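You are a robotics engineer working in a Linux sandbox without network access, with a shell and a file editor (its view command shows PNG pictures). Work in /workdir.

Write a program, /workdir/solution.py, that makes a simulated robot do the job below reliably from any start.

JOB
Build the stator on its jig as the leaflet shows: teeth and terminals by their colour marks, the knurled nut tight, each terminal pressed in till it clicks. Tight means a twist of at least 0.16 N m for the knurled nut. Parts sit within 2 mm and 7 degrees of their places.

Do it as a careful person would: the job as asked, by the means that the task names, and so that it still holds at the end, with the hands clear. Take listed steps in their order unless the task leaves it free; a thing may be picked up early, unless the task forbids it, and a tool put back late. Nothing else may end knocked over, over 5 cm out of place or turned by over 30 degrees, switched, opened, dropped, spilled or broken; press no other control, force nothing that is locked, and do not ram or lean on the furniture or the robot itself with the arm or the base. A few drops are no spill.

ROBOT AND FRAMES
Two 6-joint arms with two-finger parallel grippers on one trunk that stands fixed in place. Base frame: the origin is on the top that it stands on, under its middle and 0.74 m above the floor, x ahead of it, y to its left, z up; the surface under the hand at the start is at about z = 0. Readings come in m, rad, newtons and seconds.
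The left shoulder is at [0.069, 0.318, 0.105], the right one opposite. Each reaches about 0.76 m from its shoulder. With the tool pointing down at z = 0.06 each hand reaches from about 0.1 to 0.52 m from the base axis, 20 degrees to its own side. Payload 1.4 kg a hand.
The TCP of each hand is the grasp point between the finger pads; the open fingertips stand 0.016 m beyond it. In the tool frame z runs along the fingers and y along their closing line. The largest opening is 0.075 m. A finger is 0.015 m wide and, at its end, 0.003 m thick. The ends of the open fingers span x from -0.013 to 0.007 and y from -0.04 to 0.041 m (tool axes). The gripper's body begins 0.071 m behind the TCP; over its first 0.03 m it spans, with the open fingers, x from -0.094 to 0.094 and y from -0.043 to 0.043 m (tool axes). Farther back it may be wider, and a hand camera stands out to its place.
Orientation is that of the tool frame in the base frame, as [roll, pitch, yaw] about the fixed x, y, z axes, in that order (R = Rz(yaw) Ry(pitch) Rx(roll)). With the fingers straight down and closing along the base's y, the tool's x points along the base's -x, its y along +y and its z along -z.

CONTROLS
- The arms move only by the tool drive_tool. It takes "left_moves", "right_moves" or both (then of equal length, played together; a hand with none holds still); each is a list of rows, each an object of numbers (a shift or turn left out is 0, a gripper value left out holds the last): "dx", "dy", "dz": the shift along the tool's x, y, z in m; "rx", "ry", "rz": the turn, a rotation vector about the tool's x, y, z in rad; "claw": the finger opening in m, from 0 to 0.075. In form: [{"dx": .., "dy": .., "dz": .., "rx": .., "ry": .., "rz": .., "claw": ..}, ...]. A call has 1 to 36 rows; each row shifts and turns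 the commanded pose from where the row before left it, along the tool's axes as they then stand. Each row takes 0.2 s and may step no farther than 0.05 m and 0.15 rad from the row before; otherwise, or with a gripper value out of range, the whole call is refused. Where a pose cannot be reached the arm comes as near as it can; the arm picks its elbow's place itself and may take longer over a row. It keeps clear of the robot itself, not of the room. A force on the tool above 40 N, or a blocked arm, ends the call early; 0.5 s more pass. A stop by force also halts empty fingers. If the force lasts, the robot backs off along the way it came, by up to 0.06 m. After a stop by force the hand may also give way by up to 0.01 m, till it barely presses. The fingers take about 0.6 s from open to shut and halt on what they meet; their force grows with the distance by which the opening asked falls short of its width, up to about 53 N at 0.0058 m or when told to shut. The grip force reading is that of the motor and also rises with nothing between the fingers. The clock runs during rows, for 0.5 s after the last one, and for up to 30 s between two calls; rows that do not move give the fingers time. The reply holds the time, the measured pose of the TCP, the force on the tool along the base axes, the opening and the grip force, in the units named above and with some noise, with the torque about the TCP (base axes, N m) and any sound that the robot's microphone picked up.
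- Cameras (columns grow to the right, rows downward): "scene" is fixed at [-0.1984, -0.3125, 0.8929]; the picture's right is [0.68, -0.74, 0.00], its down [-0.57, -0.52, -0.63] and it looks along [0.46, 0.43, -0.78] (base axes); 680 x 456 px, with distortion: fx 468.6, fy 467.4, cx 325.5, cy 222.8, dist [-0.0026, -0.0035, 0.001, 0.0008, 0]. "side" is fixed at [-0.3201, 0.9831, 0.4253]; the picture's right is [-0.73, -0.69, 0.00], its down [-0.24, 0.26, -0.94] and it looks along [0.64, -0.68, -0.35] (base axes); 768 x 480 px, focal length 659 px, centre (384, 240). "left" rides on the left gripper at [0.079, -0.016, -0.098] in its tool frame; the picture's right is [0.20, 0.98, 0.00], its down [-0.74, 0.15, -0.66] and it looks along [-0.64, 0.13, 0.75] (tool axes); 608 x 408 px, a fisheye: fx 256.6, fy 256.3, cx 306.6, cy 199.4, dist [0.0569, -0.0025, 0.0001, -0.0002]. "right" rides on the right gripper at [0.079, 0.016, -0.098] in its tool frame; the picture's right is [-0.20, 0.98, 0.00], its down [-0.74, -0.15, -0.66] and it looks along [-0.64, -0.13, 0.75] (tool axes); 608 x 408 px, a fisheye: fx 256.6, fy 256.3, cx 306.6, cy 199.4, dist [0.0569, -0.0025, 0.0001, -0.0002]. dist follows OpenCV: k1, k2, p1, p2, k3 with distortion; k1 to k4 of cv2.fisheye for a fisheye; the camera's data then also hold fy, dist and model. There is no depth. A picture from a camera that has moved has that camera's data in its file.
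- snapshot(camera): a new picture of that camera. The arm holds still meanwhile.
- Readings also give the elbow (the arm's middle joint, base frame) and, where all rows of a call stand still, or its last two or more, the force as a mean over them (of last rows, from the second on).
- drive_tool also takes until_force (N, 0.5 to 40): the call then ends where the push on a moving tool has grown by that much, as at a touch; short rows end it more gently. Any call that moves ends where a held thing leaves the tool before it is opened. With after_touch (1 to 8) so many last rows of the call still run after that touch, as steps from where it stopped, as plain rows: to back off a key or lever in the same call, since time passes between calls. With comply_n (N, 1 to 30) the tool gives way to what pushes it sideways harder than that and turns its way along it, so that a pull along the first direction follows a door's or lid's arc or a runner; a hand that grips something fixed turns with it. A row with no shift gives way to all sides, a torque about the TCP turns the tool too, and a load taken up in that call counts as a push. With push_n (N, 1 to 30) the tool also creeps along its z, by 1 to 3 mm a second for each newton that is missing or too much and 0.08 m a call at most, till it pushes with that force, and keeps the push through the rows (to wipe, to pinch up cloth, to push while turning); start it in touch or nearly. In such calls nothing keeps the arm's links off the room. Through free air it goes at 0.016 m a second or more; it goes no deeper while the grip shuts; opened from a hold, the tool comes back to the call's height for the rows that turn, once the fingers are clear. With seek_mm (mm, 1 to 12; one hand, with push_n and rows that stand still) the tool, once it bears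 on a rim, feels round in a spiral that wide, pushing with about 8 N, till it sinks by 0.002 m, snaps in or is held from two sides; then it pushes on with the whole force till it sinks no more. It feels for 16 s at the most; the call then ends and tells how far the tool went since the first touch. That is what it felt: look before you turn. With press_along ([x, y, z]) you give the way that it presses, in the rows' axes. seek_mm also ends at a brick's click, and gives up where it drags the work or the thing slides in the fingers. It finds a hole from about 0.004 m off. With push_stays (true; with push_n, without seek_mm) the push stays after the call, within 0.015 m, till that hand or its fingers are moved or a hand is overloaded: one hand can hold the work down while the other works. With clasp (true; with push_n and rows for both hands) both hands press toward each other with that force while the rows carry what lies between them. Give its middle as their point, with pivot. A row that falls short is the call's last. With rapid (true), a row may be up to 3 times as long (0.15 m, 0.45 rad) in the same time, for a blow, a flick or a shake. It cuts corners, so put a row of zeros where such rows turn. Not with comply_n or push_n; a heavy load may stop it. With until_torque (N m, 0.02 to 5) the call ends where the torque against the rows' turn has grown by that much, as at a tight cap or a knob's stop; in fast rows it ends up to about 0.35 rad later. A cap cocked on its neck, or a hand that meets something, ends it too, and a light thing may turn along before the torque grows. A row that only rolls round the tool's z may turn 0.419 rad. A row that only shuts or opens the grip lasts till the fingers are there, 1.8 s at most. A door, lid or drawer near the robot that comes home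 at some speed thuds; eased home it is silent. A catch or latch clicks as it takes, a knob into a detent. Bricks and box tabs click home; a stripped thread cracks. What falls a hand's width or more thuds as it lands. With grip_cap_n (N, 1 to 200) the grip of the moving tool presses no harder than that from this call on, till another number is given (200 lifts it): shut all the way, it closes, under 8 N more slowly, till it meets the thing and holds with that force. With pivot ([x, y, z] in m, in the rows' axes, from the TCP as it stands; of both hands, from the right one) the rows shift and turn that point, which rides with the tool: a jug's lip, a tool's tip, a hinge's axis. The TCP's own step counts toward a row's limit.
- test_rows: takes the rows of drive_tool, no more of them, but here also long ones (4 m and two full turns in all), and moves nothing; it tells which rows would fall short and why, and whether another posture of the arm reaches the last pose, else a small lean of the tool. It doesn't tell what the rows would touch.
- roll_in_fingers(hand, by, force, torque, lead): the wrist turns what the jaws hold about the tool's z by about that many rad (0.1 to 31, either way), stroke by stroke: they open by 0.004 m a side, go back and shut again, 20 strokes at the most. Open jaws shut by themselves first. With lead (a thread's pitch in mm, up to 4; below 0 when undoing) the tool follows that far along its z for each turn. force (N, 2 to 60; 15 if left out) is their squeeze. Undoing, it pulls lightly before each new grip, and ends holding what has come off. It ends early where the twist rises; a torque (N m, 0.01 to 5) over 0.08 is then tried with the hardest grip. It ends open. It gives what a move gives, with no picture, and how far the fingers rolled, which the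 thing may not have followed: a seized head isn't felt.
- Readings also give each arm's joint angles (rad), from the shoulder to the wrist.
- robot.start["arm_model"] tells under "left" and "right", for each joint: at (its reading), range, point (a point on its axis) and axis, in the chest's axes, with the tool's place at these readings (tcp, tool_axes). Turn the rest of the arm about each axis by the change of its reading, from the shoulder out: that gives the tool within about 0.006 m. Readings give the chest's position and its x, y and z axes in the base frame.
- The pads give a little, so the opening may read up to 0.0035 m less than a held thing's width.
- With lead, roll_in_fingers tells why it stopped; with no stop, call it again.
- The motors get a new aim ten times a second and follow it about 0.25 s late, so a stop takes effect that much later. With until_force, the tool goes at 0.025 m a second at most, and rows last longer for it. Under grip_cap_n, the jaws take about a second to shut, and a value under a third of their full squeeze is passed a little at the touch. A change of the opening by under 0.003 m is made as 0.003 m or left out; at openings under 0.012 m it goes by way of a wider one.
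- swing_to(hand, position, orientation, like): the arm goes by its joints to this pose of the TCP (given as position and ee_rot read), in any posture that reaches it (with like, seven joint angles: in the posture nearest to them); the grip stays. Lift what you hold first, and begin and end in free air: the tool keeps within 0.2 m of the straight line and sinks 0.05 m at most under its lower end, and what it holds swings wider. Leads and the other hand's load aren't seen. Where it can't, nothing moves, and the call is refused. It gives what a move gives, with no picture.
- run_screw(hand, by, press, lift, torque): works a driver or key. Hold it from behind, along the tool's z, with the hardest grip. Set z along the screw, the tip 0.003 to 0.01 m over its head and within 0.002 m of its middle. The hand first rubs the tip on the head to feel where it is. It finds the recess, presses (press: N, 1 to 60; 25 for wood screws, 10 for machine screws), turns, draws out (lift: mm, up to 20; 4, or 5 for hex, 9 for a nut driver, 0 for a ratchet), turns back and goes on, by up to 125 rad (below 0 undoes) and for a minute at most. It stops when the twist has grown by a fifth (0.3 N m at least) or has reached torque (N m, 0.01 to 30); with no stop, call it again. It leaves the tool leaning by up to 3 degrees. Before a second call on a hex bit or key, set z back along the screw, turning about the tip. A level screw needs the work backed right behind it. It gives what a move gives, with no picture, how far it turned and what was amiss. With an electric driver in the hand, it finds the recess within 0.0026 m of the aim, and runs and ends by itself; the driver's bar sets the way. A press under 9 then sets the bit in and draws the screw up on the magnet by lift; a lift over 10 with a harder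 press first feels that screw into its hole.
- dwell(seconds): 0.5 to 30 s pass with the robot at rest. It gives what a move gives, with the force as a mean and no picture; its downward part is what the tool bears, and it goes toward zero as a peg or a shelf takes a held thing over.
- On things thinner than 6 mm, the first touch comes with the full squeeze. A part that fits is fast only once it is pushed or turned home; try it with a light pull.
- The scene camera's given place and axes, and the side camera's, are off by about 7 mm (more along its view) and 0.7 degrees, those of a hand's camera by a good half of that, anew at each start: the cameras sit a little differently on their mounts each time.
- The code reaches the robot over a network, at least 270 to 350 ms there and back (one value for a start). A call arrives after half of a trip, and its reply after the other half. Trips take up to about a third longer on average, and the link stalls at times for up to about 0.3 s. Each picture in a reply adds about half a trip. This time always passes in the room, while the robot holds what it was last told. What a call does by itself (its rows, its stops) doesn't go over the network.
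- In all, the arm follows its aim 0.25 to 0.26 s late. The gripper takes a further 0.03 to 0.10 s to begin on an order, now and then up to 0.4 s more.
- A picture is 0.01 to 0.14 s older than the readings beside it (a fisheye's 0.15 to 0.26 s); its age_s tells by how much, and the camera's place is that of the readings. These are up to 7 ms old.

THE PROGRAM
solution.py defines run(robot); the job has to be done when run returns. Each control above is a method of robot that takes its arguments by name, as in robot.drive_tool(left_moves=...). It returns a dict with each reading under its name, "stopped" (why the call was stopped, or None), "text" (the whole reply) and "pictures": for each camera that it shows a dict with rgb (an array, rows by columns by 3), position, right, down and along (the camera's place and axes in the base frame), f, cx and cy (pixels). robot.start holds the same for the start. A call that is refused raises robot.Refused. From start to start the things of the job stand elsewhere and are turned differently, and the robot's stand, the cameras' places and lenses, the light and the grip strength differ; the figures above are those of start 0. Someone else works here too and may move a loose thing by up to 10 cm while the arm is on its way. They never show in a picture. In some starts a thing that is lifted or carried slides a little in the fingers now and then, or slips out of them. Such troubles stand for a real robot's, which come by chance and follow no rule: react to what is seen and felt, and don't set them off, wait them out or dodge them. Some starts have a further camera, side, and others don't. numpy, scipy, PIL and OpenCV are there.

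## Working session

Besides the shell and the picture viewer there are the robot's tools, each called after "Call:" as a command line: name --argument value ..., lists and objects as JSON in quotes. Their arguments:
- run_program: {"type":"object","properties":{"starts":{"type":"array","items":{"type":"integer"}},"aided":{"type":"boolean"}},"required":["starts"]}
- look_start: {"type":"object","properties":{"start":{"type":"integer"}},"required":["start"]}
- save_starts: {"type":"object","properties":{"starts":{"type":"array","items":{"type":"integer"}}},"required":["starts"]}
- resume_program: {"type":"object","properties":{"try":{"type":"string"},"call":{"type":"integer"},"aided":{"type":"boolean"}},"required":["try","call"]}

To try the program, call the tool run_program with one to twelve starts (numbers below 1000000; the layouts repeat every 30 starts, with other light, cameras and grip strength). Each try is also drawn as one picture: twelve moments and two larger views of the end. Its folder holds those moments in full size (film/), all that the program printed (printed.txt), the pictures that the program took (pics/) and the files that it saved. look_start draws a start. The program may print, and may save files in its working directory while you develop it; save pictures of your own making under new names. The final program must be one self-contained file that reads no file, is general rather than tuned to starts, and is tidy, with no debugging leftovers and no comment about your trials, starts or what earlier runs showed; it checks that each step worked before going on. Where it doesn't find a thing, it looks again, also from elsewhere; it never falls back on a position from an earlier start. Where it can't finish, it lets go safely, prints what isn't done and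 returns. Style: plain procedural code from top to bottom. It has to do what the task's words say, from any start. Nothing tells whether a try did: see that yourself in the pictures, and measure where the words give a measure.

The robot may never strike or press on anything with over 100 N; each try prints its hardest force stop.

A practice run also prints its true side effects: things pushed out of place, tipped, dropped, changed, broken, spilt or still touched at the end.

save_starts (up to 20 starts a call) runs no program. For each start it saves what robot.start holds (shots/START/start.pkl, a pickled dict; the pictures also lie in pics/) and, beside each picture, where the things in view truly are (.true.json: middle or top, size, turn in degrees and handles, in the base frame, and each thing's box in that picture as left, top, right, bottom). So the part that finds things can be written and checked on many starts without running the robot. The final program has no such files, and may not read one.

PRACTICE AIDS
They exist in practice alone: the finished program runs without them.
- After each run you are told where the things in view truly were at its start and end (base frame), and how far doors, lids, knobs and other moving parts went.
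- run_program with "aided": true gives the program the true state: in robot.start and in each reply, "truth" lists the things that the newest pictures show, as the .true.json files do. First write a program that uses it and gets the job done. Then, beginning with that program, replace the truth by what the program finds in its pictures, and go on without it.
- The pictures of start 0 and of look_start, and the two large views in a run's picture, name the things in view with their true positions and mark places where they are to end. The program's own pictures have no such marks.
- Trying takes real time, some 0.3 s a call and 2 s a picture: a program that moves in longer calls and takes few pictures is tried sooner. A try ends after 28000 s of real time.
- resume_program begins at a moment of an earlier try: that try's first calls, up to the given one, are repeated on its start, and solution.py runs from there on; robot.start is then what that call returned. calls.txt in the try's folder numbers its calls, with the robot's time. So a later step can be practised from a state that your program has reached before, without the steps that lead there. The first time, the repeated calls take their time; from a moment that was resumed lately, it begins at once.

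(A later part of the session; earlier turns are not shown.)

View /workdir/runs/054_start317/film.png

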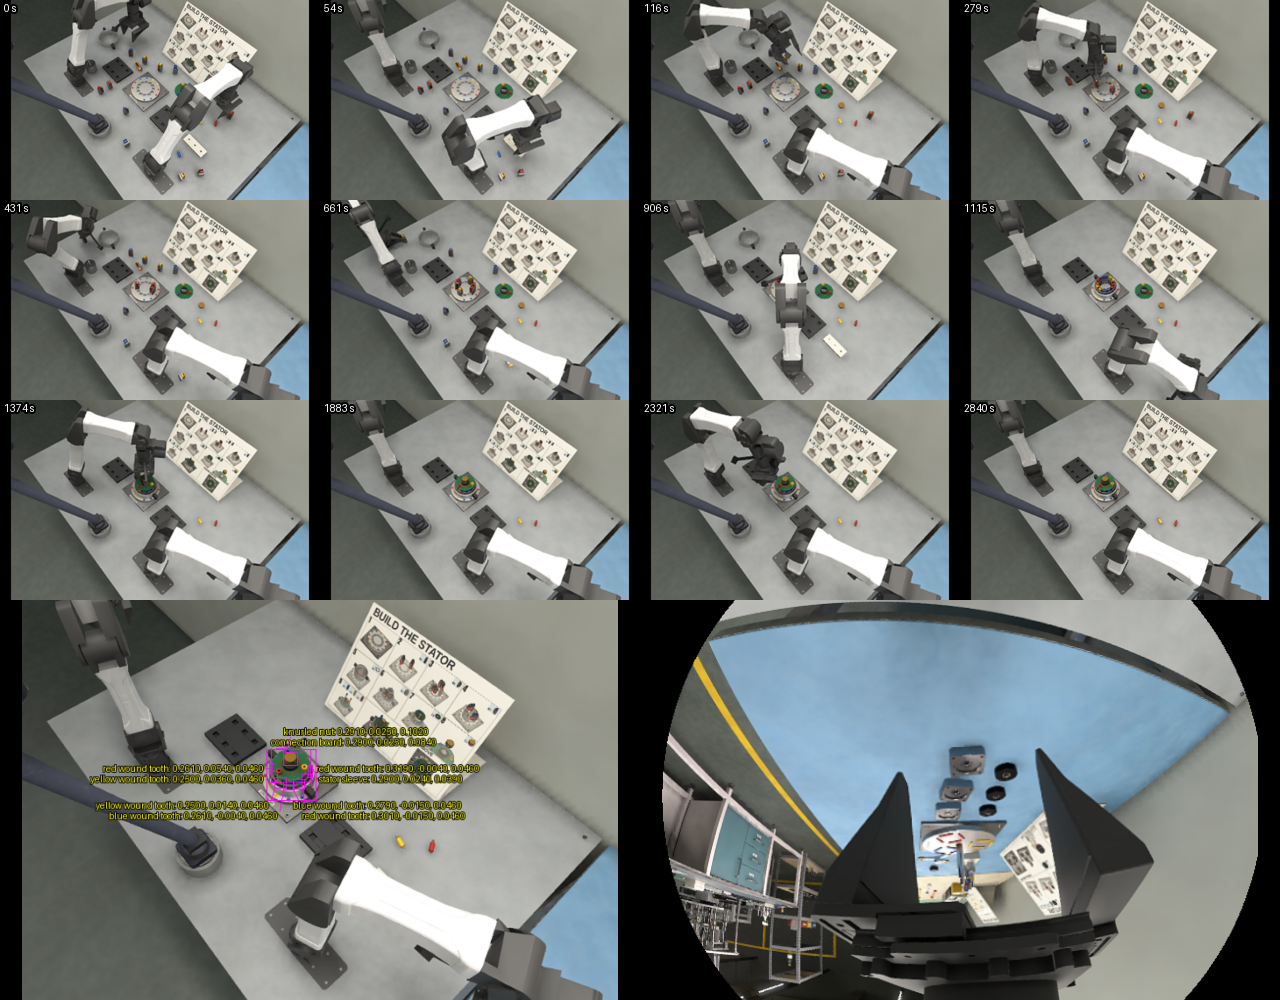

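```bash
cd /workdir && sed -n 1010,1420p solution.py
```

```text
    thing = ARM[hand]['holds']
    return None if thing is None else apply(ARM[hand]['grip'], thing['model']['outer'])


# ---------------------------------------------------------------- moving

ROW_KEYS = ('dx', 'dy', 'dz', 'rx', 'ry', 'rz')
OVER_TEETH, OVER_ALL = 0.072, 0.13
CRUISE = dict(height=OVER_ALL)    # the hands travel above things that may have been moved or not seen yet
FRICTION = np.array([2.4, 4.8, 3.4, 2.5, 2.3, 2.2]) / 1000    # the angle by which each moving joint trails its aim
STIFFNESS = np.array([80, 80, 80, 10, 10, 10])    # of the joints, in N m per rad
SOUNDS = []
REFUSED = {hand: [] for hand in SIDE}    # postures that the robot, keeping clear of itself, has not allowed


class Mishap(Exception):
    """A step went otherwise than planned and has to be planned anew."""


def read_joints(reply, hand):
    T = shift(*reply[hand + '_position'])
    T[:3, :3] = Rotation.from_euler('xyz', reply[hand + '_ee_rot']).as_matrix()
    return inverse(hand, T)


def note(reply, hand, guided=False):
    """Take in a reply. After a stop, or a move that the robot guided itself, its command is only roughly known."""
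    arm = ARM[hand]
    arm.update(joints=read_joints(reply, hand), width=reply[hand + '_grip_width'], reply=reply)
    SOUNDS.append(reply.get('heard') or '')
    if guided or reply.get('stopped') or 'out of reach' in reply.get('text', ''):
        arm.update(aim=arm['joints'], sent=arm['joints'], push=0.0, adrift=True)
    arm['barred'] = 'would meet' in reply.get('text', '')
    if arm['barred']:
        REFUSED[hand].append(arm['joints'])
    if arm['holds'] and arm['opening'] == 0 and arm['width'] < 3 * MM:
        thing, arm['holds'] = arm['holds'], None
        thing.update(pose=None, near=here(hand)[:3, 3], sure=False)
        raise Mishap(f"the {thing['name']} has slipped out of the fingers")
    return reply


def here(hand):
    return tool_pose(hand, ARM[hand]['joints'])


def rows_between(poses):
    return [dict(zip(ROW_KEYS, map(float, step))) for step in untwist(inv(poses[:-1]) @ poses[1:])]


def send(robot, hand, rows, **options):
    for first in range(0, len(rows), 36):
        try:
            reply = note(robot.drive_tool(**{hand + '_moves': rows[first:first + 36]}, **options), hand)
        except robot.Refused as refusal:
            note(ARM[hand]['reply'], hand, guided=True)
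            raise Mishap(f'a move was refused: {refusal}')
        if reply['stopped']:
            break
    return reply


def drive(robot, hand, postures, opening=None, touching=False, push=0.0, **options):
    """Drive through these postures, one a row, making up for the joints' sag and friction. In free air the sag is measured anew.
    opening: taken up half way. push: how hard the held thing is pressed down; it is built up or let off before the move."""
    arm = ARM[hand]
    far = not touching and np.abs(postures[-1] - arm['aim']).sum() > 1.2
    if arm['adrift'] or far and np.abs(arm['sag']).max() > 0.01:
        anchor(robot, hand)
    aims = [arm['sent']]
    ramp = np.linspace(arm['push'], push, 1 + int(np.ceil(abs(push - arm['push']) / 4)))[1:]
    postures = np.clip(np.r_[np.tile(arm['aim'], (len(ramp), 1)), postures], LOW + 0.01, HIGH - 0.01)
    steps = np.diff(np.r_[[arm['joints']], postures], axis=0)
    steps[0] *= np.abs(steps[0]) > 0.0012
    for posture, step, force in zip(postures, steps, np.r_[ramp, np.full(len(postures), push)]):
        arm['way'] = np.clip(arm['way'] + step / 0.0008, -1, 1)
        lead = FRICTION * arm['way'] - arm['sag'] + (force * pressing(hand, posture, arm['grip']) if force else 0)
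        aims.append(np.clip(posture + lead, LOW + 0.002, HIGH - 0.002))
    poses = forward(hand, np.array(aims))
    steps_of_tool = untwist(inv(poses[:-1]) @ poses[1:])
    pieces = np.ceil(np.maximum(norm(steps_of_tool[:, :3], axis=1) / 0.049, norm(steps_of_tool[:, 3:], axis=1) / 0.149) + 1e-9).astype(int)
    poses = forward(hand, np.concatenate([aims[:1]] + [np.linspace(a, b, n + (n > 1) + 1)[1:] for a, b, n in zip(aims, aims[1:], pieces)]))
    rows = rows_between(poses) + [dict(dx=0.0)]
    if opening is not None:
        rows[len(rows) // 2]['claw'] = arm['opening'] = float(opening)
    arm.update(aim=postures[-1], sent=aims[-1], push=push)
    reply = send(robot, hand, rows, **options)
    if not touching and not len(ramp):
        arm['sag'] = np.clip(arm['sag'] + (arm['joints'] - arm['aim']) * (1.0 if np.abs(steps).sum() > 0.3 else 0.6), -0.035, 0.035)
    return reply


def pressing(hand, q, grip):
    """How far each joint's command has to lead to press a thing in this grip straight down with one newton."""
    heights = (tool_pose(hand, q[..., None, :] + 1e-5 * np.eye(7, 6)) @ grip[..., None, :, :])[..., 2, 3]
    return (heights[..., 6:] - heights[..., :6]) / 1e-5 / STIFFNESS


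def anchor(robot, hand):
    """Give the robot's command a known pose again. Over many rows it creeps away from their sum, which shows as a growing sag."""
    arm = ARM[hand]
    aim = np.clip(arm['joints'], LOW + 0.01, HIGH - 0.01)
    T = forward(hand, aim)
    try:
        reply = robot.swing_to(hand=hand, position=T[:3, 3].tolist(), orientation=Rotation.from_matrix(T[:3, :3]).as_euler('xyz').tolist(),
                               like=[float(q) for q in arm['reply'][hand + '_joint angles']])
    except robot.Refused:
        return
    arm.update(aim=aim, sent=aim, sag=np.zeros(6), push=0.0, adrift=False)
    note(reply, hand)


def timed(hand, path, speed):
    """Postures along a fine path, a row's time apart, setting off and arriving gently."""
    poses = forward(hand, path)
    steps = untwist(inv(poses[:-1]) @ poses[1:])
    rows = np.maximum(norm(steps[:, :3], axis=1) / (0.2 * speed), norm(steps[:, 3:], axis=1) / min(0.14, 1.2 * speed))
    rows = np.r_[0, np.cumsum(rows + 1e-9)]
    count = int(np.ceil(rows[-1] + 1.2))
    pace = np.minimum(np.minimum(np.arange(count) + 1, count - np.arange(count) - 0.3) / 2, 1)
    while pace.sum() < rows[-1]:
        pace = np.insert(pace, len(pace) // 2, 1)
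    return np.stack([np.interp(np.cumsum(pace) / pace.sum() * rows[-1], rows, q) for q in path.T], 1)


def through(corners, step=0.05):
    """A fine path through these postures, straight in the joints."""
    legs = [np.linspace(a, b, 2 + int(np.abs((b - a) * [1, 1, 1, 0.7, 0.7, 0.4]).max() / step))[1:] for a, b in zip(corners, corners[1:])]
    return np.concatenate([corners[:1]] + legs)


def perches(hand, q):
    """A posture and ever higher ones above it, drawn in and leaning out as far as need be."""
    T, found = forward(hand, q), [q]
    outward = rz(-SIDE[hand] * q[0])
    radius = (inv(foot(hand) @ outward) @ T)[0, 3]
    for rise, pull in ((0.025, 0.0), (0.05, 0.1), (0.08, 0.3), (0.11, 0.6), (0.15, 1.0)):
        place = shift(*T[:3, 3]) @ outward @ shift((0.27 - radius) * pull, 0, rise)
        options = inverse(hand, place @ ry(-np.arange(0, 1.2, 0.06)) @ inv(shift(*T[:3, 3]) @ outward) @ T)
        found += list(options[slack(options) > 0.03][:1])
    return found


def gap_to_robot(hand, q):
    return np.minimum(gap_to_guard(hand, q), gap_between_arms(hand, q, ARM[other_hand(hand)]['aim']))


def route(hand, goal, opening):
    """The shortest way to a posture that keeps clear of everything, else the widest one."""
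    start, bodies, load = ARM[hand]['aim'], surroundings(), load_points(hand)
    ups, downs = perches(hand, start), perches(hand, goal)
    underside = hand_balls(opening, True)[:, :3] if load is None else np.r_[hand_balls(opening, True)[:, :3], load]
    best = (-np.inf, None)
    for i, j in sorted(grid(range(len(ups)), range(len(downs))).tolist(), key=lambda pair: sum(pair) + 0.3 * max(pair)):
        path = through(np.array([start, ups[i], downs[j], goal]))
        tools = tool_pose(hand, path)
        from_ends, heights = tools[:, None, :3, 3] - tools[[0, -1], :3, 3], apply(tools, underside)[..., 2].min(1)
        margin = 0.2 * (heights + 5 * MM - np.minimum(CRUISE['height'], (heights[[0, -1]] + 0.6 * norm(from_ends[..., :2], axis=2)).min(1))).min()
        if margin > best[0]:
            gaps = np.minimum(clearance(hand, path, opening, bodies, load, True, -0.005), gap_to_robot(hand, path) + 0.003)
            margin = min(margin, (gaps - np.minimum(0.02, (gaps[[0, -1]] + 0.15 * norm(from_ends, axis=2)).min(1) - 2 * MM)).min())
            best = max(best, (margin, path), key=lambda way: way[0])
        if best[0] >= 0:
            break
    return best[1]


def back_off(robot, hand):
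    """Leave the edge of what the robot allows, by a short move that leads away from its body and keeps clear of the things."""
    q = joints_for(hand, shift(*0.025 * unit(grid([-1, 0, 1], [-1, 0, 1], [0, 1])).T) @ here(hand))
    q = q[slack(q) > 0.01]
    room = clearance(hand, q, ARM[hand]['opening'], surroundings(), load_points(hand), floor=-0.005)
    merit = gap_to_robot(hand, q) + 3 * np.minimum(room, 0.006) + 0.004 * np.random.random(len(q))
    glide(robot, hand, *tool_pose(hand, q[np.argsort(-merit)[:1]]), speed=0.05)


def travel(robot, hand, goal, opening=None, speed=0.22):
    """Go to a posture through free air. False if the arm doesn't get there."""
    for _ in range(3 if np.isfinite(goal).all() else 0):
        if ARM[hand]['barred']:
            back_off(robot, hand)
        path = route(hand, goal, max(ARM[hand]['opening'], opening or 0))
        reply = drive(robot, hand, timed(hand, path, speed), opening)
        if reply['stopped']:
            CRUISE['height'] = OVER_ALL
        elif norm((forward(hand, ARM[hand]['joints']) - forward(hand, goal))[:3, 3]) < 0.012:
            return True
    return False


def allowed(robot, hand, tools, leeway=0.0):
    """Whether the robot lets the hand travel to these poses, and stray from the last by this much. A refusal is kept in mind."""
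    park(robot, other_hand(hand))
    postures = joints_for(hand, np.r_[tools, shift(*leeway * unit(grid([-1], [-1, 1], [-0.5])).T) @ tools[-1]])
    path = route(hand, postures[0], ARM[hand]['opening'])
    path = np.r_[[ARM[hand]['sent']], path[np.linspace(0, len(path) - 1, 12).astype(int)[1:]], postures[np.isfinite(postures).all(1)][1:]]
    if 'would meet' not in robot.test_rows(**{hand + '_moves': rows_between(forward(hand, path))})['text']:
        return True
    REFUSED[hand].append(postures[len(tools) - 1])
    return False


def go_to(robot, hand, pose, opening=None):
    """Travel to a pose of the tool, with the other arm out of the way."""
    park(robot, other_hand(hand))
    if not travel(robot, hand, joints_for(hand, pose), opening):
        raise Mishap(f"the {hand} hand doesn't get to its place")


def glide(robot, hand, *poses, speed=0.08, **options):
    """Move the tool in short straight lines through these true poses."""
    corners = np.array([ARM[hand]['aim']] + [joints_for(hand, T) for T in poses])
    corners = corners[np.isfinite(corners).all(1)]
    path = [corners[:1]]
    for a, b in zip(forward(hand, corners), forward(hand, corners[1:])):
        path.append(inverse(hand, a @ twist(np.outer(untwist(inv(a) @ b), np.linspace(0.1, 1, 10)))))
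    path = np.concatenate(path)
    path = np.clip(path[np.isfinite(path).all(1)], LOW + 0.002, HIGH - 0.002)
    return drive(robot, hand, timed(hand, path, speed) if len(path) > 1 else path, **options)


def home_in(robot, hand, pose, within=0.7 * MM, tries=3, speed=0.05, point=(0.0, 0.0, 0.01)):
    """Move to a pose and correct till a point in the tool frame has come to rest near enough to its place."""
    for _ in range(tries):
        glide(robot, hand, pose, speed=speed)
        miss = apply(here(hand), np.array(point)) - apply(pose, np.array(point))
        if norm(miss * [1, 1, 0.6]) < within:
            return
    if ARM[hand]['barred'] and norm(miss) > 3 * MM:
        raise Mishap(f"the robot doesn't let the {hand} hand get to its place")


def set_opening(robot, hand, opening):
    ARM[hand]['opening'] = opening
    return send(robot, hand, [dict(claw=float(opening)), dict(dx=0.0)])


def look(robot, hand):
    return make_view(hand, robot.snapshot(camera=hand)['pictures'][hand], ARM[hand]['joints'], ARM[hand]['width'])


def posture(hand, heading, radius, height, lean, roll=0.0):
    """The tool at a heading (outward is positive) and distance from the arm's foot, leaning out."""
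    return inverse(hand, foot(hand) @ rz(heading * SIDE[hand]) @ shift(radius, 0, height) @ ry(-lean) @ rz(roll * SIDE[hand]) @ DOWN)


def parked(hand):
    return posture(hand, 1.2, 0.32, 0.2, 0.4)


def park(robot, hand):
    if np.abs(parked(hand) - ARM[hand]['aim']).max() > 0.05:
        travel(robot, hand, parked(hand))


# ---------------------------------------------------------------- the survey

SWEEP = [(1.1, 0.16, 0.16, 0.0), (0.3, 0.16, 0.16, 0.0), (-0.45, 0.16, 0.16, 0.0), (-1.2, 0.16, 0.16, 0.0), (-0.7, 0.24, 0.16, 0.2, -1.9),
         (-1.0, 0.3, 0.21, 0.3), (-0.35, 0.3, 0.21, 0.3), (0.3, 0.3, 0.21, 0.3), (0.95, 0.3, 0.21, 0.3), (0.8, 0.24, 0.16, 0.2, 1.9)]


def calibration_postures(hand, jig, count):
    """Postures as unlike one another as can be, from which the hand's camera sees the jig."""
    facing = -SIDE[hand] * np.arctan2(*(inv(foot(hand)) @ jig)[[1, 0], 3])
    q = np.random.default_rng(0).uniform([facing - 0.8, -0.6, 0.5, -0.2, 0.8, -1.9], [facing + 0.8, 1.0, 2.3, 1.46, 2.35, 1.9], (30000, 6))
    tool = forward(hand, q)
    camera = tool @ mount(hand)
    distance = norm(camera[:, :3, 3] - jig[:3, 3], axis=1)
    fair = (camera[:, 2, 3] > 0.5 * distance) & (tool[:, 2, 2] < -0.6) & (tool[:, 2, 3] < 0.3) & (tool[:, 1, 3] * SIDE[hand] > -0.08)
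    q, tool, distance = q[fair], tool[fair], distance[fair]
    fair = in_plain_view(hand, 0.075, tool, apply(jig, MARKS)).sum(1) > 10
    q, distance = q[fair], distance[fair]
    fair = clearance(hand, q, 0.075, FIXTURES, rough=True, floor=OVER_ALL - 0.02) > 0.02
    q = q[fair][np.argsort(distance[fair])[:120]]
    chosen = list(q[:1])
    while 0 < len(chosen) < count:
        chosen.append(q[norm((q[:, None] - chosen) * [1, 1, 1, 1, 1.3, 0.5], axis=2).min(1).argmax()])
    return sorted(chosen, key=lambda q: q[5])


def robot_fixtures():
    """The trunk, whose pole leans back, and the arms' feet."""
    trunk = [rod(51, 0, 46, sides=16), box(-36, 36, 36, 46, 64), rod(33, 64, 100, sides=16), np.r_[rod(22, 90, 100, sides=12), rod(22, 440, 450, -120, sides=12)]]
    stand = [box(-42, 28, 101, 0, 4), rod(33, 0, 60, sides=16), lathe([(33, 55), (44, 80), (44, 130)], sides=16)]
    return [body([(corners, DARK) for corners in solids], pose) for solids, pose in ((trunk, np.eye(4)), (stand, foot('left')), (stand, foot('right')))]


def sweep(robot, astray):
    """Pictures of the whole table from both hands, with the jig's marks in them."""
    views = []
    for hand in SIDE:
        park(robot, other_hand(hand))
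        for heading, *place in SWEEP:
            travel(robot, hand, posture(hand, heading + astray, *place))
            views.append(look(robot, hand))
            views[-1]['marks'] = find_marks(views[-1])
    return views


def survey(robot):
    """Find the jig, calibrate the arms on it, and find the things."""
    FIXTURES[:] = robot_fixtures() + [body([(box(465, 700, 900, 0, 450), DARK)], np.eye(4))]
    for hand in SIDE:
        note(robot.start, hand, guided=True)
    for hand in SIDE:
        glide(robot, hand, tool_pose(hand, posture(hand, -ARM[hand]['aim'][0], 0.24, 0.19, 0.2)), speed=0.15, opening=0.075)
    views = []
    for astray in (0.0, 0.2, -0.2):
        views += sweep(robot, astray)
        if any(view['marks'] for view in views):
            break
    else:
        raise Mishap('the jig is not to be seen')
    tools = {hand: measure_fingertips(hand, [v for v in views if v['hand'] == hand]) for hand in SIDE}
    jig = calibrate(views, tools)
    for hand in SIDE:
        park(robot, other_hand(hand))
        for goal in calibration_postures(hand, jig, 7):
            travel(robot, hand, goal)
            views.append(look(robot, hand))
            views[-1]['marks'] = find_marks(views[-1])
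    jig = calibrate(views, tools)
    balance_colours([develop(view) for view in views], jig)
    views = [develop(view) for view in views]
    JIG['pose'], LEAFLET['pose'] = jig, find_leaflet(views, jig)
    FIXTURES[:] = robot_fixtures() + [JIG, FIXTURES[-1] if LEAFLET['pose'] is None else LEAFLET]
    list_things()
    find_things(views, jig[:2, 3], TABLE)
    if any(t['pose'] is None for t in THINGS):
        search(robot, views)
    CRUISE['height'] = OVER_TEETH


# ---------------------------------------------------------------- grips, and which hand takes a thing where

HOVER = 0.025
ELBOW_ROOM = 0.012    # how much wider than a thing the fingers open to take it
NARROW = 0.006    # the opening for pushing a thing
TOOTH_FACES = [(0, 0, 0.0127, 0.01, 0.0255), (np.pi, 0, 0.0087, 0.0195, 0.0255),    # turn, offset, top, depth and width of a hold on each side
               (np.pi / 2, 0.002, 0.0127, 0.017, 0.0214), (-np.pi / 2, 0.002, 0.0127, 0.017, 0.0214)]
PAD = np.array([(x, 0, 15.7 - up) for up in range(30) for x in np.arange(6.7, -4.2 - 0.92 * up, -0.9)]) * MM
BASES = np.array([np.zeros(3)] + [foot(hand)[:3, 3] for hand in SIDE])    # of the trunk and the arms
FUMBLES = []    # where a thing could not be taken, and with which grip


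def pinch(places, degrees, depth, width, cost=0.0, best=15, final=True):
    """Grips that reach depth down from the top of each place and close along its y, tilted about that line."""
    tilts = np.radians(degrees)
    turned = DOWN @ ry(-tilts)
    pads = apply(turned, PAD)
    lowest = pads[..., 2].min(1)
    aside = np.average(pads[..., 0], 1, pads[..., 2] < lowest[:, None] + depth)
    tools = compose(places, shift(-aside, 0, -depth - lowest) @ turned)
    costs = np.resize(cost + 0.4 * (tilts - np.radians(best)) ** 2, len(tools))
    return [dict(tool=tool, width=width, cost=c, final=final) for tool, c in zip(tools, costs)]


def list_grips(kind):
    """The ways to hold a kind of thing; only the final ones will do to build it in."""
    tilts, both, crosswise = np.arange(-20, 55, 10), rz(around(2)), rz(around(2) + np.pi / 2)
    if kind == 'tooth':
        head = shift(z=0.0605)
        grips = (pinch(head @ crosswise, np.arange(-5, 40, 10), 0.0095, 0.0129)
                 + pinch(head @ crosswise, [-50, -40, -30, -20, 45, 55, 65], 0.0095, 0.0129, final=False)
                 + pinch(head @ both, np.arange(-55, 70, 10), 0.009, 0.0143, 0.1, final=False))
        for up, x, top, depth, width in TOOTH_FACES:
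            face = shift(x) @ rz(up) @ ry(np.pi / 2) @ shift(z=top)
            grips += pinch(shift(z=0.036) @ face @ both, np.arange(-50, 55, 10), depth, width, 0.15, final=False)
            grips += pinch(shift(z=0.03025) @ face @ crosswise, [-20, 0, 20, 40], 0.018, 0.0605, 0.6, final=False)
        return grips
    if kind == 'terminal':
        belly = shift(-0.006, 0, 0.0205) @ ry(-np.pi / 2)
        return (pinch(belly @ rz(np.pi), [44, 47, 50], 0.0105, 0.0117, best=50) + pinch(belly @ both, np.arange(-35, 50, 10), 0.0105, 0.0117, final=False)
                + pinch(shift(z=-0.0045) @ belly @ crosswise, np.arange(-35, 50, 10), 0.0105, 0.032, 0.6, final=False))
    if kind == 'sleeve':
        return (pinch(compose(both @ shift(0.074, 0, 0.03), both), tilts, 0.02, 0.014)
                + pinch(compose(rz(around(12)) @ shift(0, 0.0558, 0.03), both), tilts, 0.02, 0.0063, 0.1, final=False))
    top, depth, width = dict(mandrel=(0.0645, 0.011, 0.0228), board=(0.0153, 0.0105, 0.0362), nut=(0.0204, 0.013, 0.0292))[kind]
    boss = shift(z=top) @ rz(around(24 if kind == 'board' else 12))
    if kind == 'nut':
        either_end, belly = np.r_[boss, rx(np.pi) @ rz(around(12))], shift(-0.0146, 0, 0.0125) @ ry(-np.pi / 2)
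        return (pinch(boss, [0], depth, width, best=0) + pinch(belly @ both, np.arange(-30, 40, 10), 0.021, width, final=False)
                + pinch(either_end, [-40, -35, -15, 5, 15, 25, 35, 50, 55], depth, width, final=False))
    grips = pinch(boss, tilts, depth, width) + pinch(boss, tilts + 5, depth, width, final=False)
    if kind == 'mandrel':
        grips += pinch(shift(-0.0293, 0, 0.026) @ ry(-np.pi / 2) @ both, np.arange(-50, 55, 10), 0.04, 0.0586, 0.2, final=False)
    return grips


def usable_grips(thing):
    """The grips at which the hand touches the thing with its pads alone, as arrays."""
    model = thing['model']
    if 'grips' not in model:
        grips = [g for g in list_grips(thing['kind']) for balls in [np.r_[hand_balls(g['width'] + 3 * MM), hand_balls(g['width'] + ELBOW_ROOM + 3 * MM)]]
                 if gap_to([dict(model=model, pose=inv(g['tool']))], balls[None, :, :3], balls[:, 3])[0] > 0]
        model['grips'] = {key: np.array([g[key] for g in grips]) for key in grips[0]}
    return model['grips']


def ease(q):
    """How far a posture is from the joints' limits, from the stretched arm and from one so folded that the hand meets it."""
    folded = q[..., 2] + 0.51 * q[..., 3] + 0.25 * np.exp(-q[..., 5] ** 2)
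    return np.minimum(slack(q), np.nan_to_num(np.minimum(q[..., 2] - 0.42, 3.22 - folded), nan=-1.0))


def free_spots(thing, count=45):
    """Poses, spread over the table, in which a thing could be set down for a while."""
    cells = grid(np.arange(0.13, 0.47, 0.015), JIG['pose'][1, 3] + np.arange(-0.5, 0.5, 0.015), [0.005])
    shunned = [(base, 0.19) for base in BASES] + [(fumble['place'], 0.05) for fumble in FUMBLES]
    cells = cells[np.all([norm((cells - place)[:, :2], axis=1) > distance for place, distance in shunned], axis=0)]
    radius = norm(thing['model']['hull'][:, :2], axis=1).max() + (0.04 if thing['kind'] == 'tooth' else 0.015)
```

```bash
cd /workdir && sed -n 1420,1900p solution.py
```

```text
    radius = norm(thing['model']['hull'][:, :2], axis=1).max() + (0.04 if thing['kind'] == 'tooth' else 0.015)
    room = gap_to(surroundings(thing), cells[:, None], enough=radius + 0.02) - radius
    fair = room > min(0, np.sort(room)[-3 * count])
    cells, room = cells[fair], room[fair]
    chosen = [room.argmax()]
    while len(chosen) < min(count, len(cells)):
        chosen.append((norm(cells[:, None] - cells[chosen], axis=2).min(1) + room).argmax())
    rests = [FALLEN_TERMINAL if thing['kind'] == 'terminal' else np.eye(4)]
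    if thing['kind'] == 'tooth' and not is_upright(thing['pose']):
        rests.append(max((lying(*side) for side in TOOTH_SIDES), key=lambda rest: rest[2, :3] @ thing['pose'][2, :3]))
    if thing['kind'] in FALLEN and not is_upright(thing['pose']):
        rests.append(FALLEN[thing['kind']])
    return compose(shift(*cells[chosen, :2].T), compose(rz(around(12)), np.array(rests)))


def reach_costs(hand, tools, least=0.03):
    """The cost of reaching tool poses (places x steps on the way there x grips) with at least this ease, and the postures."""
    q = joints_for(hand, tools)
    room, distance = ease(q).min(1), norm(tools[:, -1, :, :2, 3] - foot(hand)[:2, 3], axis=-1)
    costs = 0.4 * np.clip(1 - room / 0.2, 0, 1) ** 2 + 30 * np.maximum(0.03 - room, 0) + 0.5 * np.abs(distance - 0.27)
    return np.where(room > least, costs, np.inf), q


def crowding(hand, q, openings, bodies, least=1.5 * MM):
    """The cost of coming near to the bodies with the hand in these postures (steps x grips x joints)."""
    gaps = np.zeros(len(openings))
    for opening in set(openings):
        these = openings == opening
        gaps[these] = clearance(hand, q[:, these].reshape(-1, 6), opening, bodies, floor=-0.006).reshape(len(q), -1).min(0)
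    return np.where(gaps > least, 0.6 * np.clip(1 - (gaps - least) / 0.008, 0, 1) ** 2, np.inf)


def nearness_to_robot(hand, q):
    """The cost of postures that the robot may not allow: near its own body or the parked arm, or like one that it has refused."""
    gaps = np.minimum(gap_to_guard(hand, q), gap_between_arms(hand, q, parked(other_hand(hand))))
    unlikeness = norm(q[:, None] - np.reshape(REFUSED[hand], (-1, 6)), axis=2).min(1, initial=9.0)
    return 130 * np.maximum(0.01 - gaps, 0) + 3 * np.exp(-(unlikeness / 0.3) ** 2)


def hiding(hand, q, bodies):
    """The cost of postures in which something stands between the hand's camera and its fingertips."""
    sight = np.linspace([0, 0, 0.011], mount(hand)[:3, 3], 12)[3:]
    return 200 * np.clip(0.007 - gap_to(bodies, apply(tool_pose(hand, q), sight)), 0, 0.007)


def movable(things):
    return [t for t in things if t.get('kind') not in (None, *FLAT) and not t['fitted']]


def immovable(things):
    return [t for t in things if not movable([t])]


def fumbles_with(thing):
    return [fumble for fumble in FUMBLES if fumble['kind'] == thing['kind'] and norm(fumble['place'] - middle(thing)) < 0.02]


def ways_to_take(thing):
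    """The poses that a thing may be thought to have, each with the room between the open fingers and a cost."""
    turns = rz(around(24 if thing['kind'] == 'terminal' and is_upright(thing['pose']) else 1))
    return [dict(thing=thing, pose=pose, room=room, cost=cost) for pose in thing['pose'] @ turns for room, cost in ((ELBOW_ROOM, 0.0), (0.0055, 1.0))]


def cheapest_chain(costs, ends, starts):
    """Carries (hand, from, to, grip) from one of the first places to an end, and their cost; costs are by hand, place and grip."""
    to_go = np.where(ends, 0.0, np.inf)
    for _ in range(4):
        onward = (costs + to_go[:, None])[:, starts:]
        total = 1 + costs + onward.min(1, keepdims=True)
        to_go = np.where(ends, 0.0, total.min((0, 2)))
    node, steps = to_go[:starts].argmin(), []
    while np.isfinite(to_go[node]) and not ends[node] and len(steps) < 5:
        h, g = np.unravel_index(total[:, node].argmin(), total[:, node].shape)
        steps.append((h, node, starts + onward[h, :, g].argmin(), g))
        node = steps[-1][2]
    return steps, to_go[:starts].min()


def first_carry(things, stops, goals, lead_in, building):
    """The first carry on the cheapest way to bring one of these like things to one of the goals, by way of the stops if need be.
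    For building, the way may be blocked by loose things, which the carry then names."""
    grips, hover, starts = usable_grips(things[0]), shift(z=np.array([HOVER, HOVER / 2, 0])), [way for t in things for way in ways_to_take(t)]
    ways = np.r_[hover @ np.r_[[start['pose'] for start in starts], stops][:, None], [[goal @ lead_in, hover[0] @ goal, goal] for goal in goals]]
    ends, rooms = np.arange(len(ways)) >= len(ways) - len(goals), np.full(len(ways), ELBOW_ROOM)
    rooms[:len(starts)], rooms[ends & building] = [start['room'] for start in starts], 0.0
    openings = grips['width'] + rooms[:, None]
    least_ease = np.where(ends & building & (things[0]['kind'] == 'terminal'), -0.02, 0.03)[:, None]
    costs, postures = map(np.array, zip(*[reach_costs(hand, ways[:, :, None] @ grips['tool'], least_ease) for hand in SIDE]))
    costs += grips['cost'] / 2
    costs[:, (ends & building)[:, None] & ~grips['final'] | (openings > 0.075)] = np.inf
    for node, start in enumerate(starts):
        costs[:, node] += start['cost']
        for h, g in [fumble['grip'] for fumble in fumbles_with(start['thing'])]:
            costs[h, node] += 0.2 + 1.2 * np.exp(-(norm(grips['tool'] - grips['tool'][g], axis=(1, 2)) / 0.35) ** 2)
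    checked = set()
    while (chain := cheapest_chain(costs, ends, len(starts)))[0]:
        (h, first, second, g), thing = chain[0][0], starts[chain[0][0][1]]['thing']
        others, fresh = surroundings(thing), {(h, node) for h, a, b, _ in chain[0] for node in (a, b)} - checked
        if not fresh:
            hand = list(SIDE)[h]
            gaps = [clearance(hand, postures[h, first, :, g], openings[first, g], [t], floor=-1.0).min() for t in movable(others)]
            return dict(starts[first], hand=hand, grip=(h, g), tool=grips['tool'][g], width=grips['width'][g], opening=openings[first, g],
                        onward=ways[second] @ grips['tool'][g], target=ways[second, -1], final=ends[second] and building, cost=chain[1],
                        blocker=movable(others)[np.argmin(gaps)] if min(gaps, default=1) <= 1.5 * MM else None)
        for h, node in fresh:
            hand, usable, final = list(SIDE)[h], np.isfinite(costs[h, node]), ends[node] and building
            q, opening = postures[h, node][:, usable], openings[node, usable]
            cost = crowding(hand, q, opening, others, -0.5 * MM if final else 1.5 * MM)
            if node < len(starts) and building:
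                cost = np.minimum(cost, crowding(hand, q, opening, immovable(others)) + 2.2)
            pressed = q[-1] + (18.0 if final and thing['kind'] == 'terminal' else 0.0) * pressing(hand, q[-1], inv(grips['tool'][usable]))
            cost += np.maximum(nearness_to_robot(hand, q[0]), nearness_to_robot(hand, pressed))
            costs[h, node, usable] += cost + (0 if final else hiding(hand, q[-1], others))
        checked |= fresh
    return None


def clearing(thing, beside):
    """The carry that takes a loose thing well away from another, if there is one."""
    spots = free_spots(thing)
    return first_carry([thing], spots[:0], spots[norm(spots[:, :3, 3] - middle(beside), axis=1) > 0.13], shift(z=HOVER), False)


def is_cornered(thing, step):
    return step is None or step['cost'] > 6.0 or len(fumbles_with(thing)) > 2


def plan(things, goals, lead_in):
    """The thing to move next and its carry, if it has one: one of these like things, to a goal or to a free spot for a new grip,
    or a thing that is in their way."""
    step = first_carry(things, np.zeros((0, 4, 4)), goals, lead_in, True)
    if step is None or step['cost'] > 3.0:
        step = first_carry(things, free_spots(min(things, key=lambda t: middle(t)[2])), goals, lead_in, True)
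    thing = step['thing'] if step else things[np.random.randint(len(things))]
    if step and step['blocker']:
        thing, step = step['blocker'], clearing(step['blocker'], thing)
    for other in movable(surroundings(thing)) if is_cornered(thing, step) else []:
        if norm(middle(other) - middle(thing)) < 0.085 and not is_cornered(other, carry := clearing(other, thing)):
            return other, carry
    return thing, step


def cramping(place, others):
    """The cost of leaving a thing at this place."""
    from_robot = norm((place - BASES)[:, :2], axis=1).min()
    return (40 * max(0.15 - from_robot, 0) + 15 * (0.07 - gap_to(others, place[None, None], enough=0.07)[0])
            + 20 * abs(place[0] - np.clip(place[0], 0.1, 0.45)) + sum(norm(place - fumble['place']) < 0.03 for fumble in FUMBLES))


def list_nudges(thing):
    """Ways to push a thing out of a corner with the fingertips, the best first: the hand, and the tool's poses from above it to the end."""
    place, points, others = middle(thing), apply(thing['pose'], thing['model']['outer']), surroundings(thing)
    pokes = compose(compose(rz(around(12)), ry(np.radians([0, 15, 28, 40, 50]))), DOWN @ rz(around(8))) @ shift(z=-0.0157)
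    pokes = shift(z=heights(thing).min() + MM - apply(pokes, hand_balls(NARROW)[:, :3])[..., 2].min(1)) @ pokes
    options = []
    for push in np.concatenate([rz(around(16))[:, :3, 0] * length for length in (0.05, 0.085)]):
        track = points + [0, 0, 0.003] + push * np.linspace(0, 1, 8)[:, None, None]
        gaps = gap_to(immovable(others), track)
        if gaps.min() < min(gaps[0], 0.0) - 0.002 or gaps[0] < -0.015:
            continue
        behind = (place - unit(push) * (((place - points) @ unit(push)).max() + 0.013)) * [1, 1, 0]
        tools = shift(*(behind + np.array([[0, 0, HOVER], 0 * push, push / 2, push])).T)[:, None] @ pokes
        for hand in SIDE:
            (costs,), (q,) = reach_costs(hand, tools[None])
            in_view = in_plain_view(hand, NARROW, tools[0], place[None])[:, 0]
            usable = np.nonzero(np.isfinite(costs) & in_view)[0]
            if len(usable):
                q, opening = q[:, usable], np.full(len(usable), NARROW)
                costs = costs[usable] + crowding(hand, q, opening, others) + crowding(hand, q[:2], opening, [thing])
                costs += np.max([nearness_to_robot(hand, stage) for stage in q], 0) + 0.3 * np.random.random(len(usable))
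                costs += cramping(place + push, others) + 2 * (gap_to(movable(others), track[1:]).min() < 0)
                options += [(costs[i], hand, tools[:, usable[i]]) for i in np.argsort(costs)[:3] if np.isfinite(costs[i])]
    return [option[1:] for option in sorted(options, key=lambda option: option[0])]


# ---------------------------------------------------------------- taking and putting down

def lose(thing):
    thing.update(pose=None, near=middle(thing), sure=False, fitted=False)


def outlook(hand, q, place):
    """How well a hand's camera sees a place on the table and its surroundings."""
    tool, points = tool_pose(hand, q), place * [1, 1, 0] + np.r_[grid([-0.06, 0.06], [-0.06, 0.06], [0.01]), grid([0], [0], [0, 0.02, 0.04, 0.06])]
    return in_plain_view(hand, 0.075, tool, points).sum() / norm((tool @ mount(hand))[:3, 3] - place)


def search(robot, views=()):
    """Look again for the things whose places aren't known: first from nearby, then all over the table."""
    lost = [t for t in THINGS if t['pose'] is None]
    spots = [t['near'] for t in lost if t['near'] is not None]
    centre, views = (spots[0] if spots else JIG['pose'][:3, 3]), list(views)
    stations = [(hand, posture(hand, heading + np.random.uniform(-0.15, 0.15), *place)) for hand in SIDE for heading, *place in SWEEP]
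    stations.sort(key=lambda station: -outlook(*station, centre))
    CRUISE['height'] = OVER_ALL
    for group, patch in ((stations[:4], (centre[:2], (0.17, 0.17))), (stations[4:], (JIG['pose'][:2, 3], TABLE))):
        for hand, goal in sorted(group, key=lambda s: (s[0], s[1][0])):
            park(robot, other_hand(hand))
            travel(robot, hand, goal, 0.075)
            views.append(look(robot, hand))
        find_things(views, *patch)
        if all(t['pose'] is not None for t in lost if t['near'] is not None) and spots:
            break
    for thing in lost:
        thing['near'] = None
    CRUISE['height'] = OVER_TEETH


def inspect(robot, hand, thing, unsure=0.005, earlier=(), strictness=1.0):
    """Look at a resting thing from close by and bring its pose up to date. Gives the picture."""
    view = look(robot, hand)
    support, share = settle(thing, [*earlier, view], unsure, True)
    if support < 0.2 * strictness or share < max(0.25, 0.75 - support) * strictness:
        lose(thing)
        raise Mishap(f"the {thing['name']} isn't where it was seen")
    return view


def viewpoint(thing, hands, earlier=()):
    """A hand and its posture for seeing a long thing side-on, and otherwise than the earlier pictures do; None if there is none."""
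    place, options = middle(thing), []
    tools = shift(*place) @ compose(compose(rz(around(12)), ry(np.radians(np.arange(-70, 35, 14)))), DOWN @ shift(z=np.array([-0.045, -0.075])))
    for hand in hands:
        q, sight = joints_for(hand, tools), unit((tools @ mount(hand))[:, :3, 3] - place)
        costs = np.abs(sight @ thing['pose'][:3, 2]) + 8 * norm(tools[:, :3, 3] - place, axis=1) + 2 * norm(place - foot(hand)[:3, 3])
        costs += 0.1 * norm(q - ARM[hand]['aim'], axis=1) + 0.15 * np.random.random(len(q))
        costs -= 30 * gap_to(surroundings(thing), place + sight[:, None] * np.linspace(0.03, 0.11, 9)[:, None], enough=0.015)
        for view in earlier:
            costs += 1.5 * np.exp(-(norm(sight - unit(view['camera'][:3, 3] - place), axis=1) / 0.6) ** 2)
        q, costs = q[ease(q) > 0.1], costs[ease(q) > 0.1]
        if len(q):
            clear = (clearance(hand, q, 0.045, surroundings()) > 0.012) & (nearness_to_robot(hand, q) < 0.3)
            options += zip(costs[clear], [hand] * len(q), q[clear].tolist())
    return min(options)[1:] if options else None


def study(robot, thing):
    """Make sure from two sides how a long thing lies. A terminal's ends differ so little that each picture judges them by itself."""
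    hands, views = tuple(SIDE), []
    while len(views) < 2 and (found := viewpoint(thing, hands, views)):
        hand, goal = found
        park(robot, other_hand(hand))
        travel(robot, hand, np.array(goal), 0.045)
        hands, views = [hand], views + [inspect(robot, hand, thing, earlier=views)]
    if thing['kind'] == 'terminal':
        spread, ways = [0.005, 0.005, 0.003, 0.01, 0.01, 0.1], [thing['pose'], *rivals(thing, views, True)]
        votes = [[fit(thing['model'], pose, [view], spread)[1] for view in views] for pose in ways]
        thing['pose'] = ways[np.sum(votes, axis=1).argmax()]
    thing['sure'] = len(views) == 2


def built_in(*without):
    return [(t['model'], t['pose']) for t in THINGS if t['fitted'] and not any(t is other for other in without)]


def regard_load(hand, view, unsure=1.0):
    """Measure how the thing lies in the fingers: near where it was, or farther off if it has slid. False if it doesn't look as it should.
    A terminal shows end-on, so that its lean can't be told and its edges may mislead; only its colour tells that it has slid."""
    arm = ARM[hand]
    model, pose, end_on = arm['holds']['model'], view['tool'] @ arm['grip'], arm['holds']['kind'] == 'terminal'
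    spread = np.r_[0.0015, 0.0006, 0.0015, [0.005] * 3 if end_on else [0.012, 0.05, 0.015]]
    poses, supports = zip(*[fit(model, pose, [view], spread * size, view['tool'] @ shift(z=0.011), built_in()) for size in (unsure, 3.0)])
    shares = agreement(model, np.array(poses), [view])[0]
    best = np.argmax((shares + [0.08, 0]) if end_on else (supports + 0.4 * shares + [0.05, 0]))
    arm['grip'] = inv(view['tool']) @ poses[best]
    return supports[best] > 0.15


def fingertip_height(tool):
    return apply(tool, hand_balls(0.02)[:, :3])[:, 2].min()


def held(hand):
    return here(hand) @ ARM[hand]['grip']


def carry(robot, hand, *poses, **options):
    """Move the held thing through these poses."""
    return glide(robot, hand, *[pose @ inv(ARM[hand]['grip']) for pose in poses], **options)


def rise(robot, hand):
    """Lift the hand straight up, till its fingers are above the loose things beside them."""
    tool = here(hand)
    tops = [heights(t).max() for t in movable(surroundings()) if norm((middle(t) - tool[:3, 3])[:2]) < 0.04]
    more = max(tops, default=0.0) + 0.004 - fingertip_height(tool) - HOVER
    glide(robot, hand, *shift(z=HOVER + np.array([0.0, more] if more > 0 else [0.0])) @ tool, speed=0.06)


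def touch_down(robot, hand, pose):
    """Lower the tool through a pose till it meets something, by 9 mm too deep at most."""
    home_in(robot, hand, shift(z=0.009) @ pose, 1.5 * MM, 2)
    for depth in (0.0, 0.003, 0.006, 0.009):
        glide(robot, hand, shift(z=-depth) @ pose, speed=0.025, touching=True)
        if (here(hand) - pose)[2, 3] + depth > 2.5 * MM:
            break


def confirm(robot, hand, thing, unsure, within, strictness=1.0):
    """Look whether a thing lies as it was thought to."""
    before = thing['pose']
    inspect(robot, hand, thing, unsure, strictness=strictness)
    moves = apply(thing['pose'], thing['model']['hull']) - apply(before, thing['model']['hull'])
    if norm(moves, axis=1).max() > 0.012 or norm(moves.mean(0)) > within:
        thing['sure'] = False
        raise Mishap(f"the {thing['name']} lies otherwise than it seemed")


def pick(robot, step):
    """Take a thing as planned and lift it. The try counts as a fumble till it has worked."""
    hand, thing, tool, arm = step['hand'], step['thing'], step['tool'], ARM[step['hand']]
    thing['pose'] = step['pose']
    if not (allowed(robot, hand, shift(z=np.array([HOVER, -0.003])) @ thing['pose'] @ tool) and allowed(robot, hand, step['onward'], 0.006)):
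        raise Mishap(f"the {hand} arm would meet the robot, carrying the {thing['name']} that way")
    FUMBLES.append(dict(kind=thing['kind'], place=middle(thing), grip=step['grip']))
    go_to(robot, hand, shift(z=HOVER) @ thing['pose'] @ tool, step['opening'])
    confirm(robot, hand, thing, 0.005, 0.012)
    grasp = thing['pose'] @ tool
    home_in(robot, hand, shift(z=0.6 * HOVER) @ grasp, 2 * MM)
    if fingertip_height(grasp) < heights(thing).min() + 0.004:
        touch_down(robot, hand, grasp)
        glide(robot, hand, shift(z=0.5 * MM) @ here(hand), speed=0.03, touching=True)
    else:
        home_in(robot, hand, grasp, 1.0 * MM)
    confirm(robot, hand, thing, 0.002, 0.005, strictness=0.55)    # the fingers now hide much of it
    off = untwist(inv(here(hand)) @ thing['pose'] @ tool)
    if norm(off[:3]) > 6.5 * MM:
        raise Mishap(f"the fingers don't get round the {thing['name']}")
    thing['handled'] = True
    set_opening(robot, hand, 0.0)
    if abs(arm['width'] + 1 * MM - step['width']) > 3.5 * MM:
        set_opening(robot, hand, step['opening'])
        thing['sure'] = False
        raise Mishap(f"the fingers missed the {thing['name']}")
    arm.update(holds=thing, grip=twist(off * [1, 0, 1, 0, 1, 0]) @ inv(tool))
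    glide(robot, hand, shift(z=HOVER) @ grasp, speed=0.06)
    regard_load(hand, look(robot, hand))
    FUMBLES.pop()


def nudge(robot, thing):
    """Push a thing out of a corner, along the table. False if there is no way to."""
    for hand, tools in list_nudges(thing)[:30]:
        if allowed(robot, hand, tools):
            break
    else:
        return False
    before, push = middle(thing), (tools[-1] - tools[1])[:3, 3]
    for fumble in fumbles_with(thing):
        fumble['kind'] = None
    FUMBLES.append(dict(kind=None, place=before))
    go_to(robot, hand, tools[0], NARROW)
    confirm(robot, hand, thing, 0.005, 0.012)
    touch_down(robot, hand, shift(*middle(thing) - before) @ tools[1])
    start = shift(z=MM) @ here(hand)
    glide(robot, hand, start, shift(*push) @ start, shift(*0.85 * push) @ start, speed=0.03, touching=True)
    thing.update(pose=shift(*push) @ thing['pose'], handled=True)
    rise(robot, hand)
    lose(thing)
    return True


def let_go(robot, hand, lift=0.0):
    """Take the load off the arm and open the fingers, at first so little that they steady the thing; then rise from it."""
    arm, pose = ARM[hand], held(hand)
    glide(robot, hand, shift(z=lift) @ here(hand), speed=0.03, touching=True)
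    arm['holds']['pose'], arm['holds'] = pose, None
    for opening in arm['width'] + np.array([0.0045, 0.01]):
        set_opening(robot, hand, opening)
    rise(robot, hand)


def put_down(robot, hand, target):
    """Lower the held thing till the table bears it, and let go. A standing tooth tips over easily, but least from a lean toward its back."""
    arm, thing = ARM[hand], ARM[hand]['holds']
    standing = thing['kind'] == 'tooth' and is_upright(target)
    go_to(robot, hand, shift(z=HOVER) @ target @ inv(arm['grip']))
    regard_load(hand, look(robot, hand))
    touch_down(robot, hand, target @ ry(0.04 * standing) @ inv(arm['grip']))
    let_go(robot, hand, 0.8 * MM * standing)
    thing['pose'] = shift(*(thing['pose'] - target)[:3, 3]) @ target
    inspect(robot, hand, thing)


def set_aside(robot, hand):
    """Put the held thing down on the handiest free spot, else back where it was taken."""
    arm, thing = ARM[hand], ARM[hand]['holds']
    spots = free_spots(thing)
    costs, postures = reach_costs(hand, (shift(z=np.array([HOVER, 0])) @ spots[:, None] @ inv(arm['grip']))[:, :, None])
    usable = np.isfinite(costs[:, 0])
    spots, costs, postures = spots[usable], costs[usable, 0], postures[usable, :, 0].swapaxes(0, 1)
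    costs += crowding(hand, postures, np.full(len(spots), arm['width'] + ELBOW_ROOM), surroundings())
    costs += nearness_to_robot(hand, postures[-1]) + norm(spots[:, :3, 3] - [0.3, 0.2 * SIDE[hand], 0], axis=1)
    put_down(robot, hand, spots[costs.argmin()] if np.isfinite(costs).any() else thing['pose'])


# ---------------------------------------------------------------- building in

BOARD_PLACE = shift(z=0.0767)
NUT_SEAT = shift(z=0.0153)    # on the board
PITCH, THREAD = 1.25 * MM, 7.5 * MM
BESIDE_SOCKET = shift(-0.03, 0, 0.02)
SOCKET_RIM = (rz(around(12)) @ shift(0.005, 0, 0.0115))[:, :3, 3]
PLAY = 2.5 * MM    # the farthest that the mandrel and the board can stand off the jig's axis


def in_hand(hand, view):
    return [(ARM[hand]['holds']['model'], view['tool'] @ ARM[hand]['grip'])] if ARM[hand]['holds'] else []


def locate(hand, view, goal):
    """A goal as this picture shows it, going by the jig's marks."""
    seen, support = fit(MARK_SPOTS, JIG['pose'], [view], [0.002, 0.002, 0.002, 0.006, 0.006, 0.008], goal, built_in() + in_hand(hand, view))
    return seen @ inv(JIG['pose']) @ goal if support > 0.15 else goal


def work_in(robot, hand, goal, rim, lean, aside):
    """Bring the held thing down to its goal: leaning, so that one edge dips in first, then sideways, and then upright.
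    rim: the height at which it meets its counterpart. aside: where it begins. Gives how high it stays above the goal."""
    def height():
        return (inv(goal) @ held(hand))[2, 3]

    grip, lean = ARM[hand]['grip'], twist([0, 0, 0, -lean[1], lean[0], 0])
    home_in(robot, hand, goal @ shift(*aside, rim + 0.005) @ lean @ inv(grip), speed=0.03, point=grip[:3, 3])
    for along in (0.0, 0.004, 0.008):
        carry(robot, hand, goal @ shift(*aside - along * unit(aside), rim - 0.0035) @ lean, speed=0.015, touching=True)
        if height() < rim - 0.0018:
            break
    else:
        return rim
    for z in np.linspace(rim, -0.0035, 2 + int(rim / 0.012))[1:]:
        carry(robot, hand, goal @ shift(z=z), speed=0.02, touching=True)
        if height() > max(z + 0.006, 0.003):
            break
    return height()


def fit_tooth(robot, hand, goal):
    beside = [(inv(goal) @ pose)[1, 3] for _, pose in built_in() if norm(pose[:3, 3] - goal[:3, 3]) < 0.025]
    for attempt in range(6):
        view = look(robot, hand)
        if not regard_load(hand, view, 0.5) and not attempt:
            return False
        seen = locate(hand, view, goal)
        if not attempt:
            carry(robot, hand, seen @ shift(0.02, 0, 0.015), seen @ shift(0.004, 0, 0.015), speed=0.04)
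        toward = np.array([1.0, (-1 if sum(beside) > 0.01 else 1) * (-1) ** (attempt // 2) * (0.5 if len(beside) > 1 else 0.85)])
        if work_in(robot, hand, seen, 0.0086, 0.06 * toward, -toward * MM) < 0.0035:
            return True
        carry(robot, hand, shift(z=0.005) @ held(hand), seen @ shift(0.002, 0, 0.015), speed=0.03)
    return False


def fit_round(robot, hand, goal, rim, lean, aside, find=locate, seated=0.0035):
    """Slide a round part into or over its counterpart; aside is below 0 for one that goes inside."""
    for attempt in range(6):
        view = look(robot, hand)
        regard_load(hand, view)
        seen = find(hand, view, goal)
        if not attempt:
            home_in(robot, hand, seen @ shift(z=rim + 0.018) @ inv(ARM[hand]['grip']), 2 * MM, point=ARM[hand]['grip'][:3, 3])
            view = look(robot, hand)
            regard_load(hand, view)
            seen = find(hand, view, goal)
        toward = (rz(attempt * 2.4) @ inv(goal) @ foot(hand))[:2, 3]
        if work_in(robot, hand, seen, rim, -lean * unit(toward), -aside * unit(toward)) < seated:
            return True
        carry(robot, hand, shift(z=0.005) @ held(hand), seen @ shift(z=rim + 0.008), speed=0.03)
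    return False


def part_named(name):
    return next(t for t in THINGS if t['name'] == name)


def fit_sleeve(robot, hand, goal):
    return fit_round(robot, hand, goal, 0.0396, 0.025, 1 * MM)


def fit_mandrel(robot, hand, goal):
    return fit_round(robot, hand, goal, 0.0396, 0.035, -1 * MM)
```

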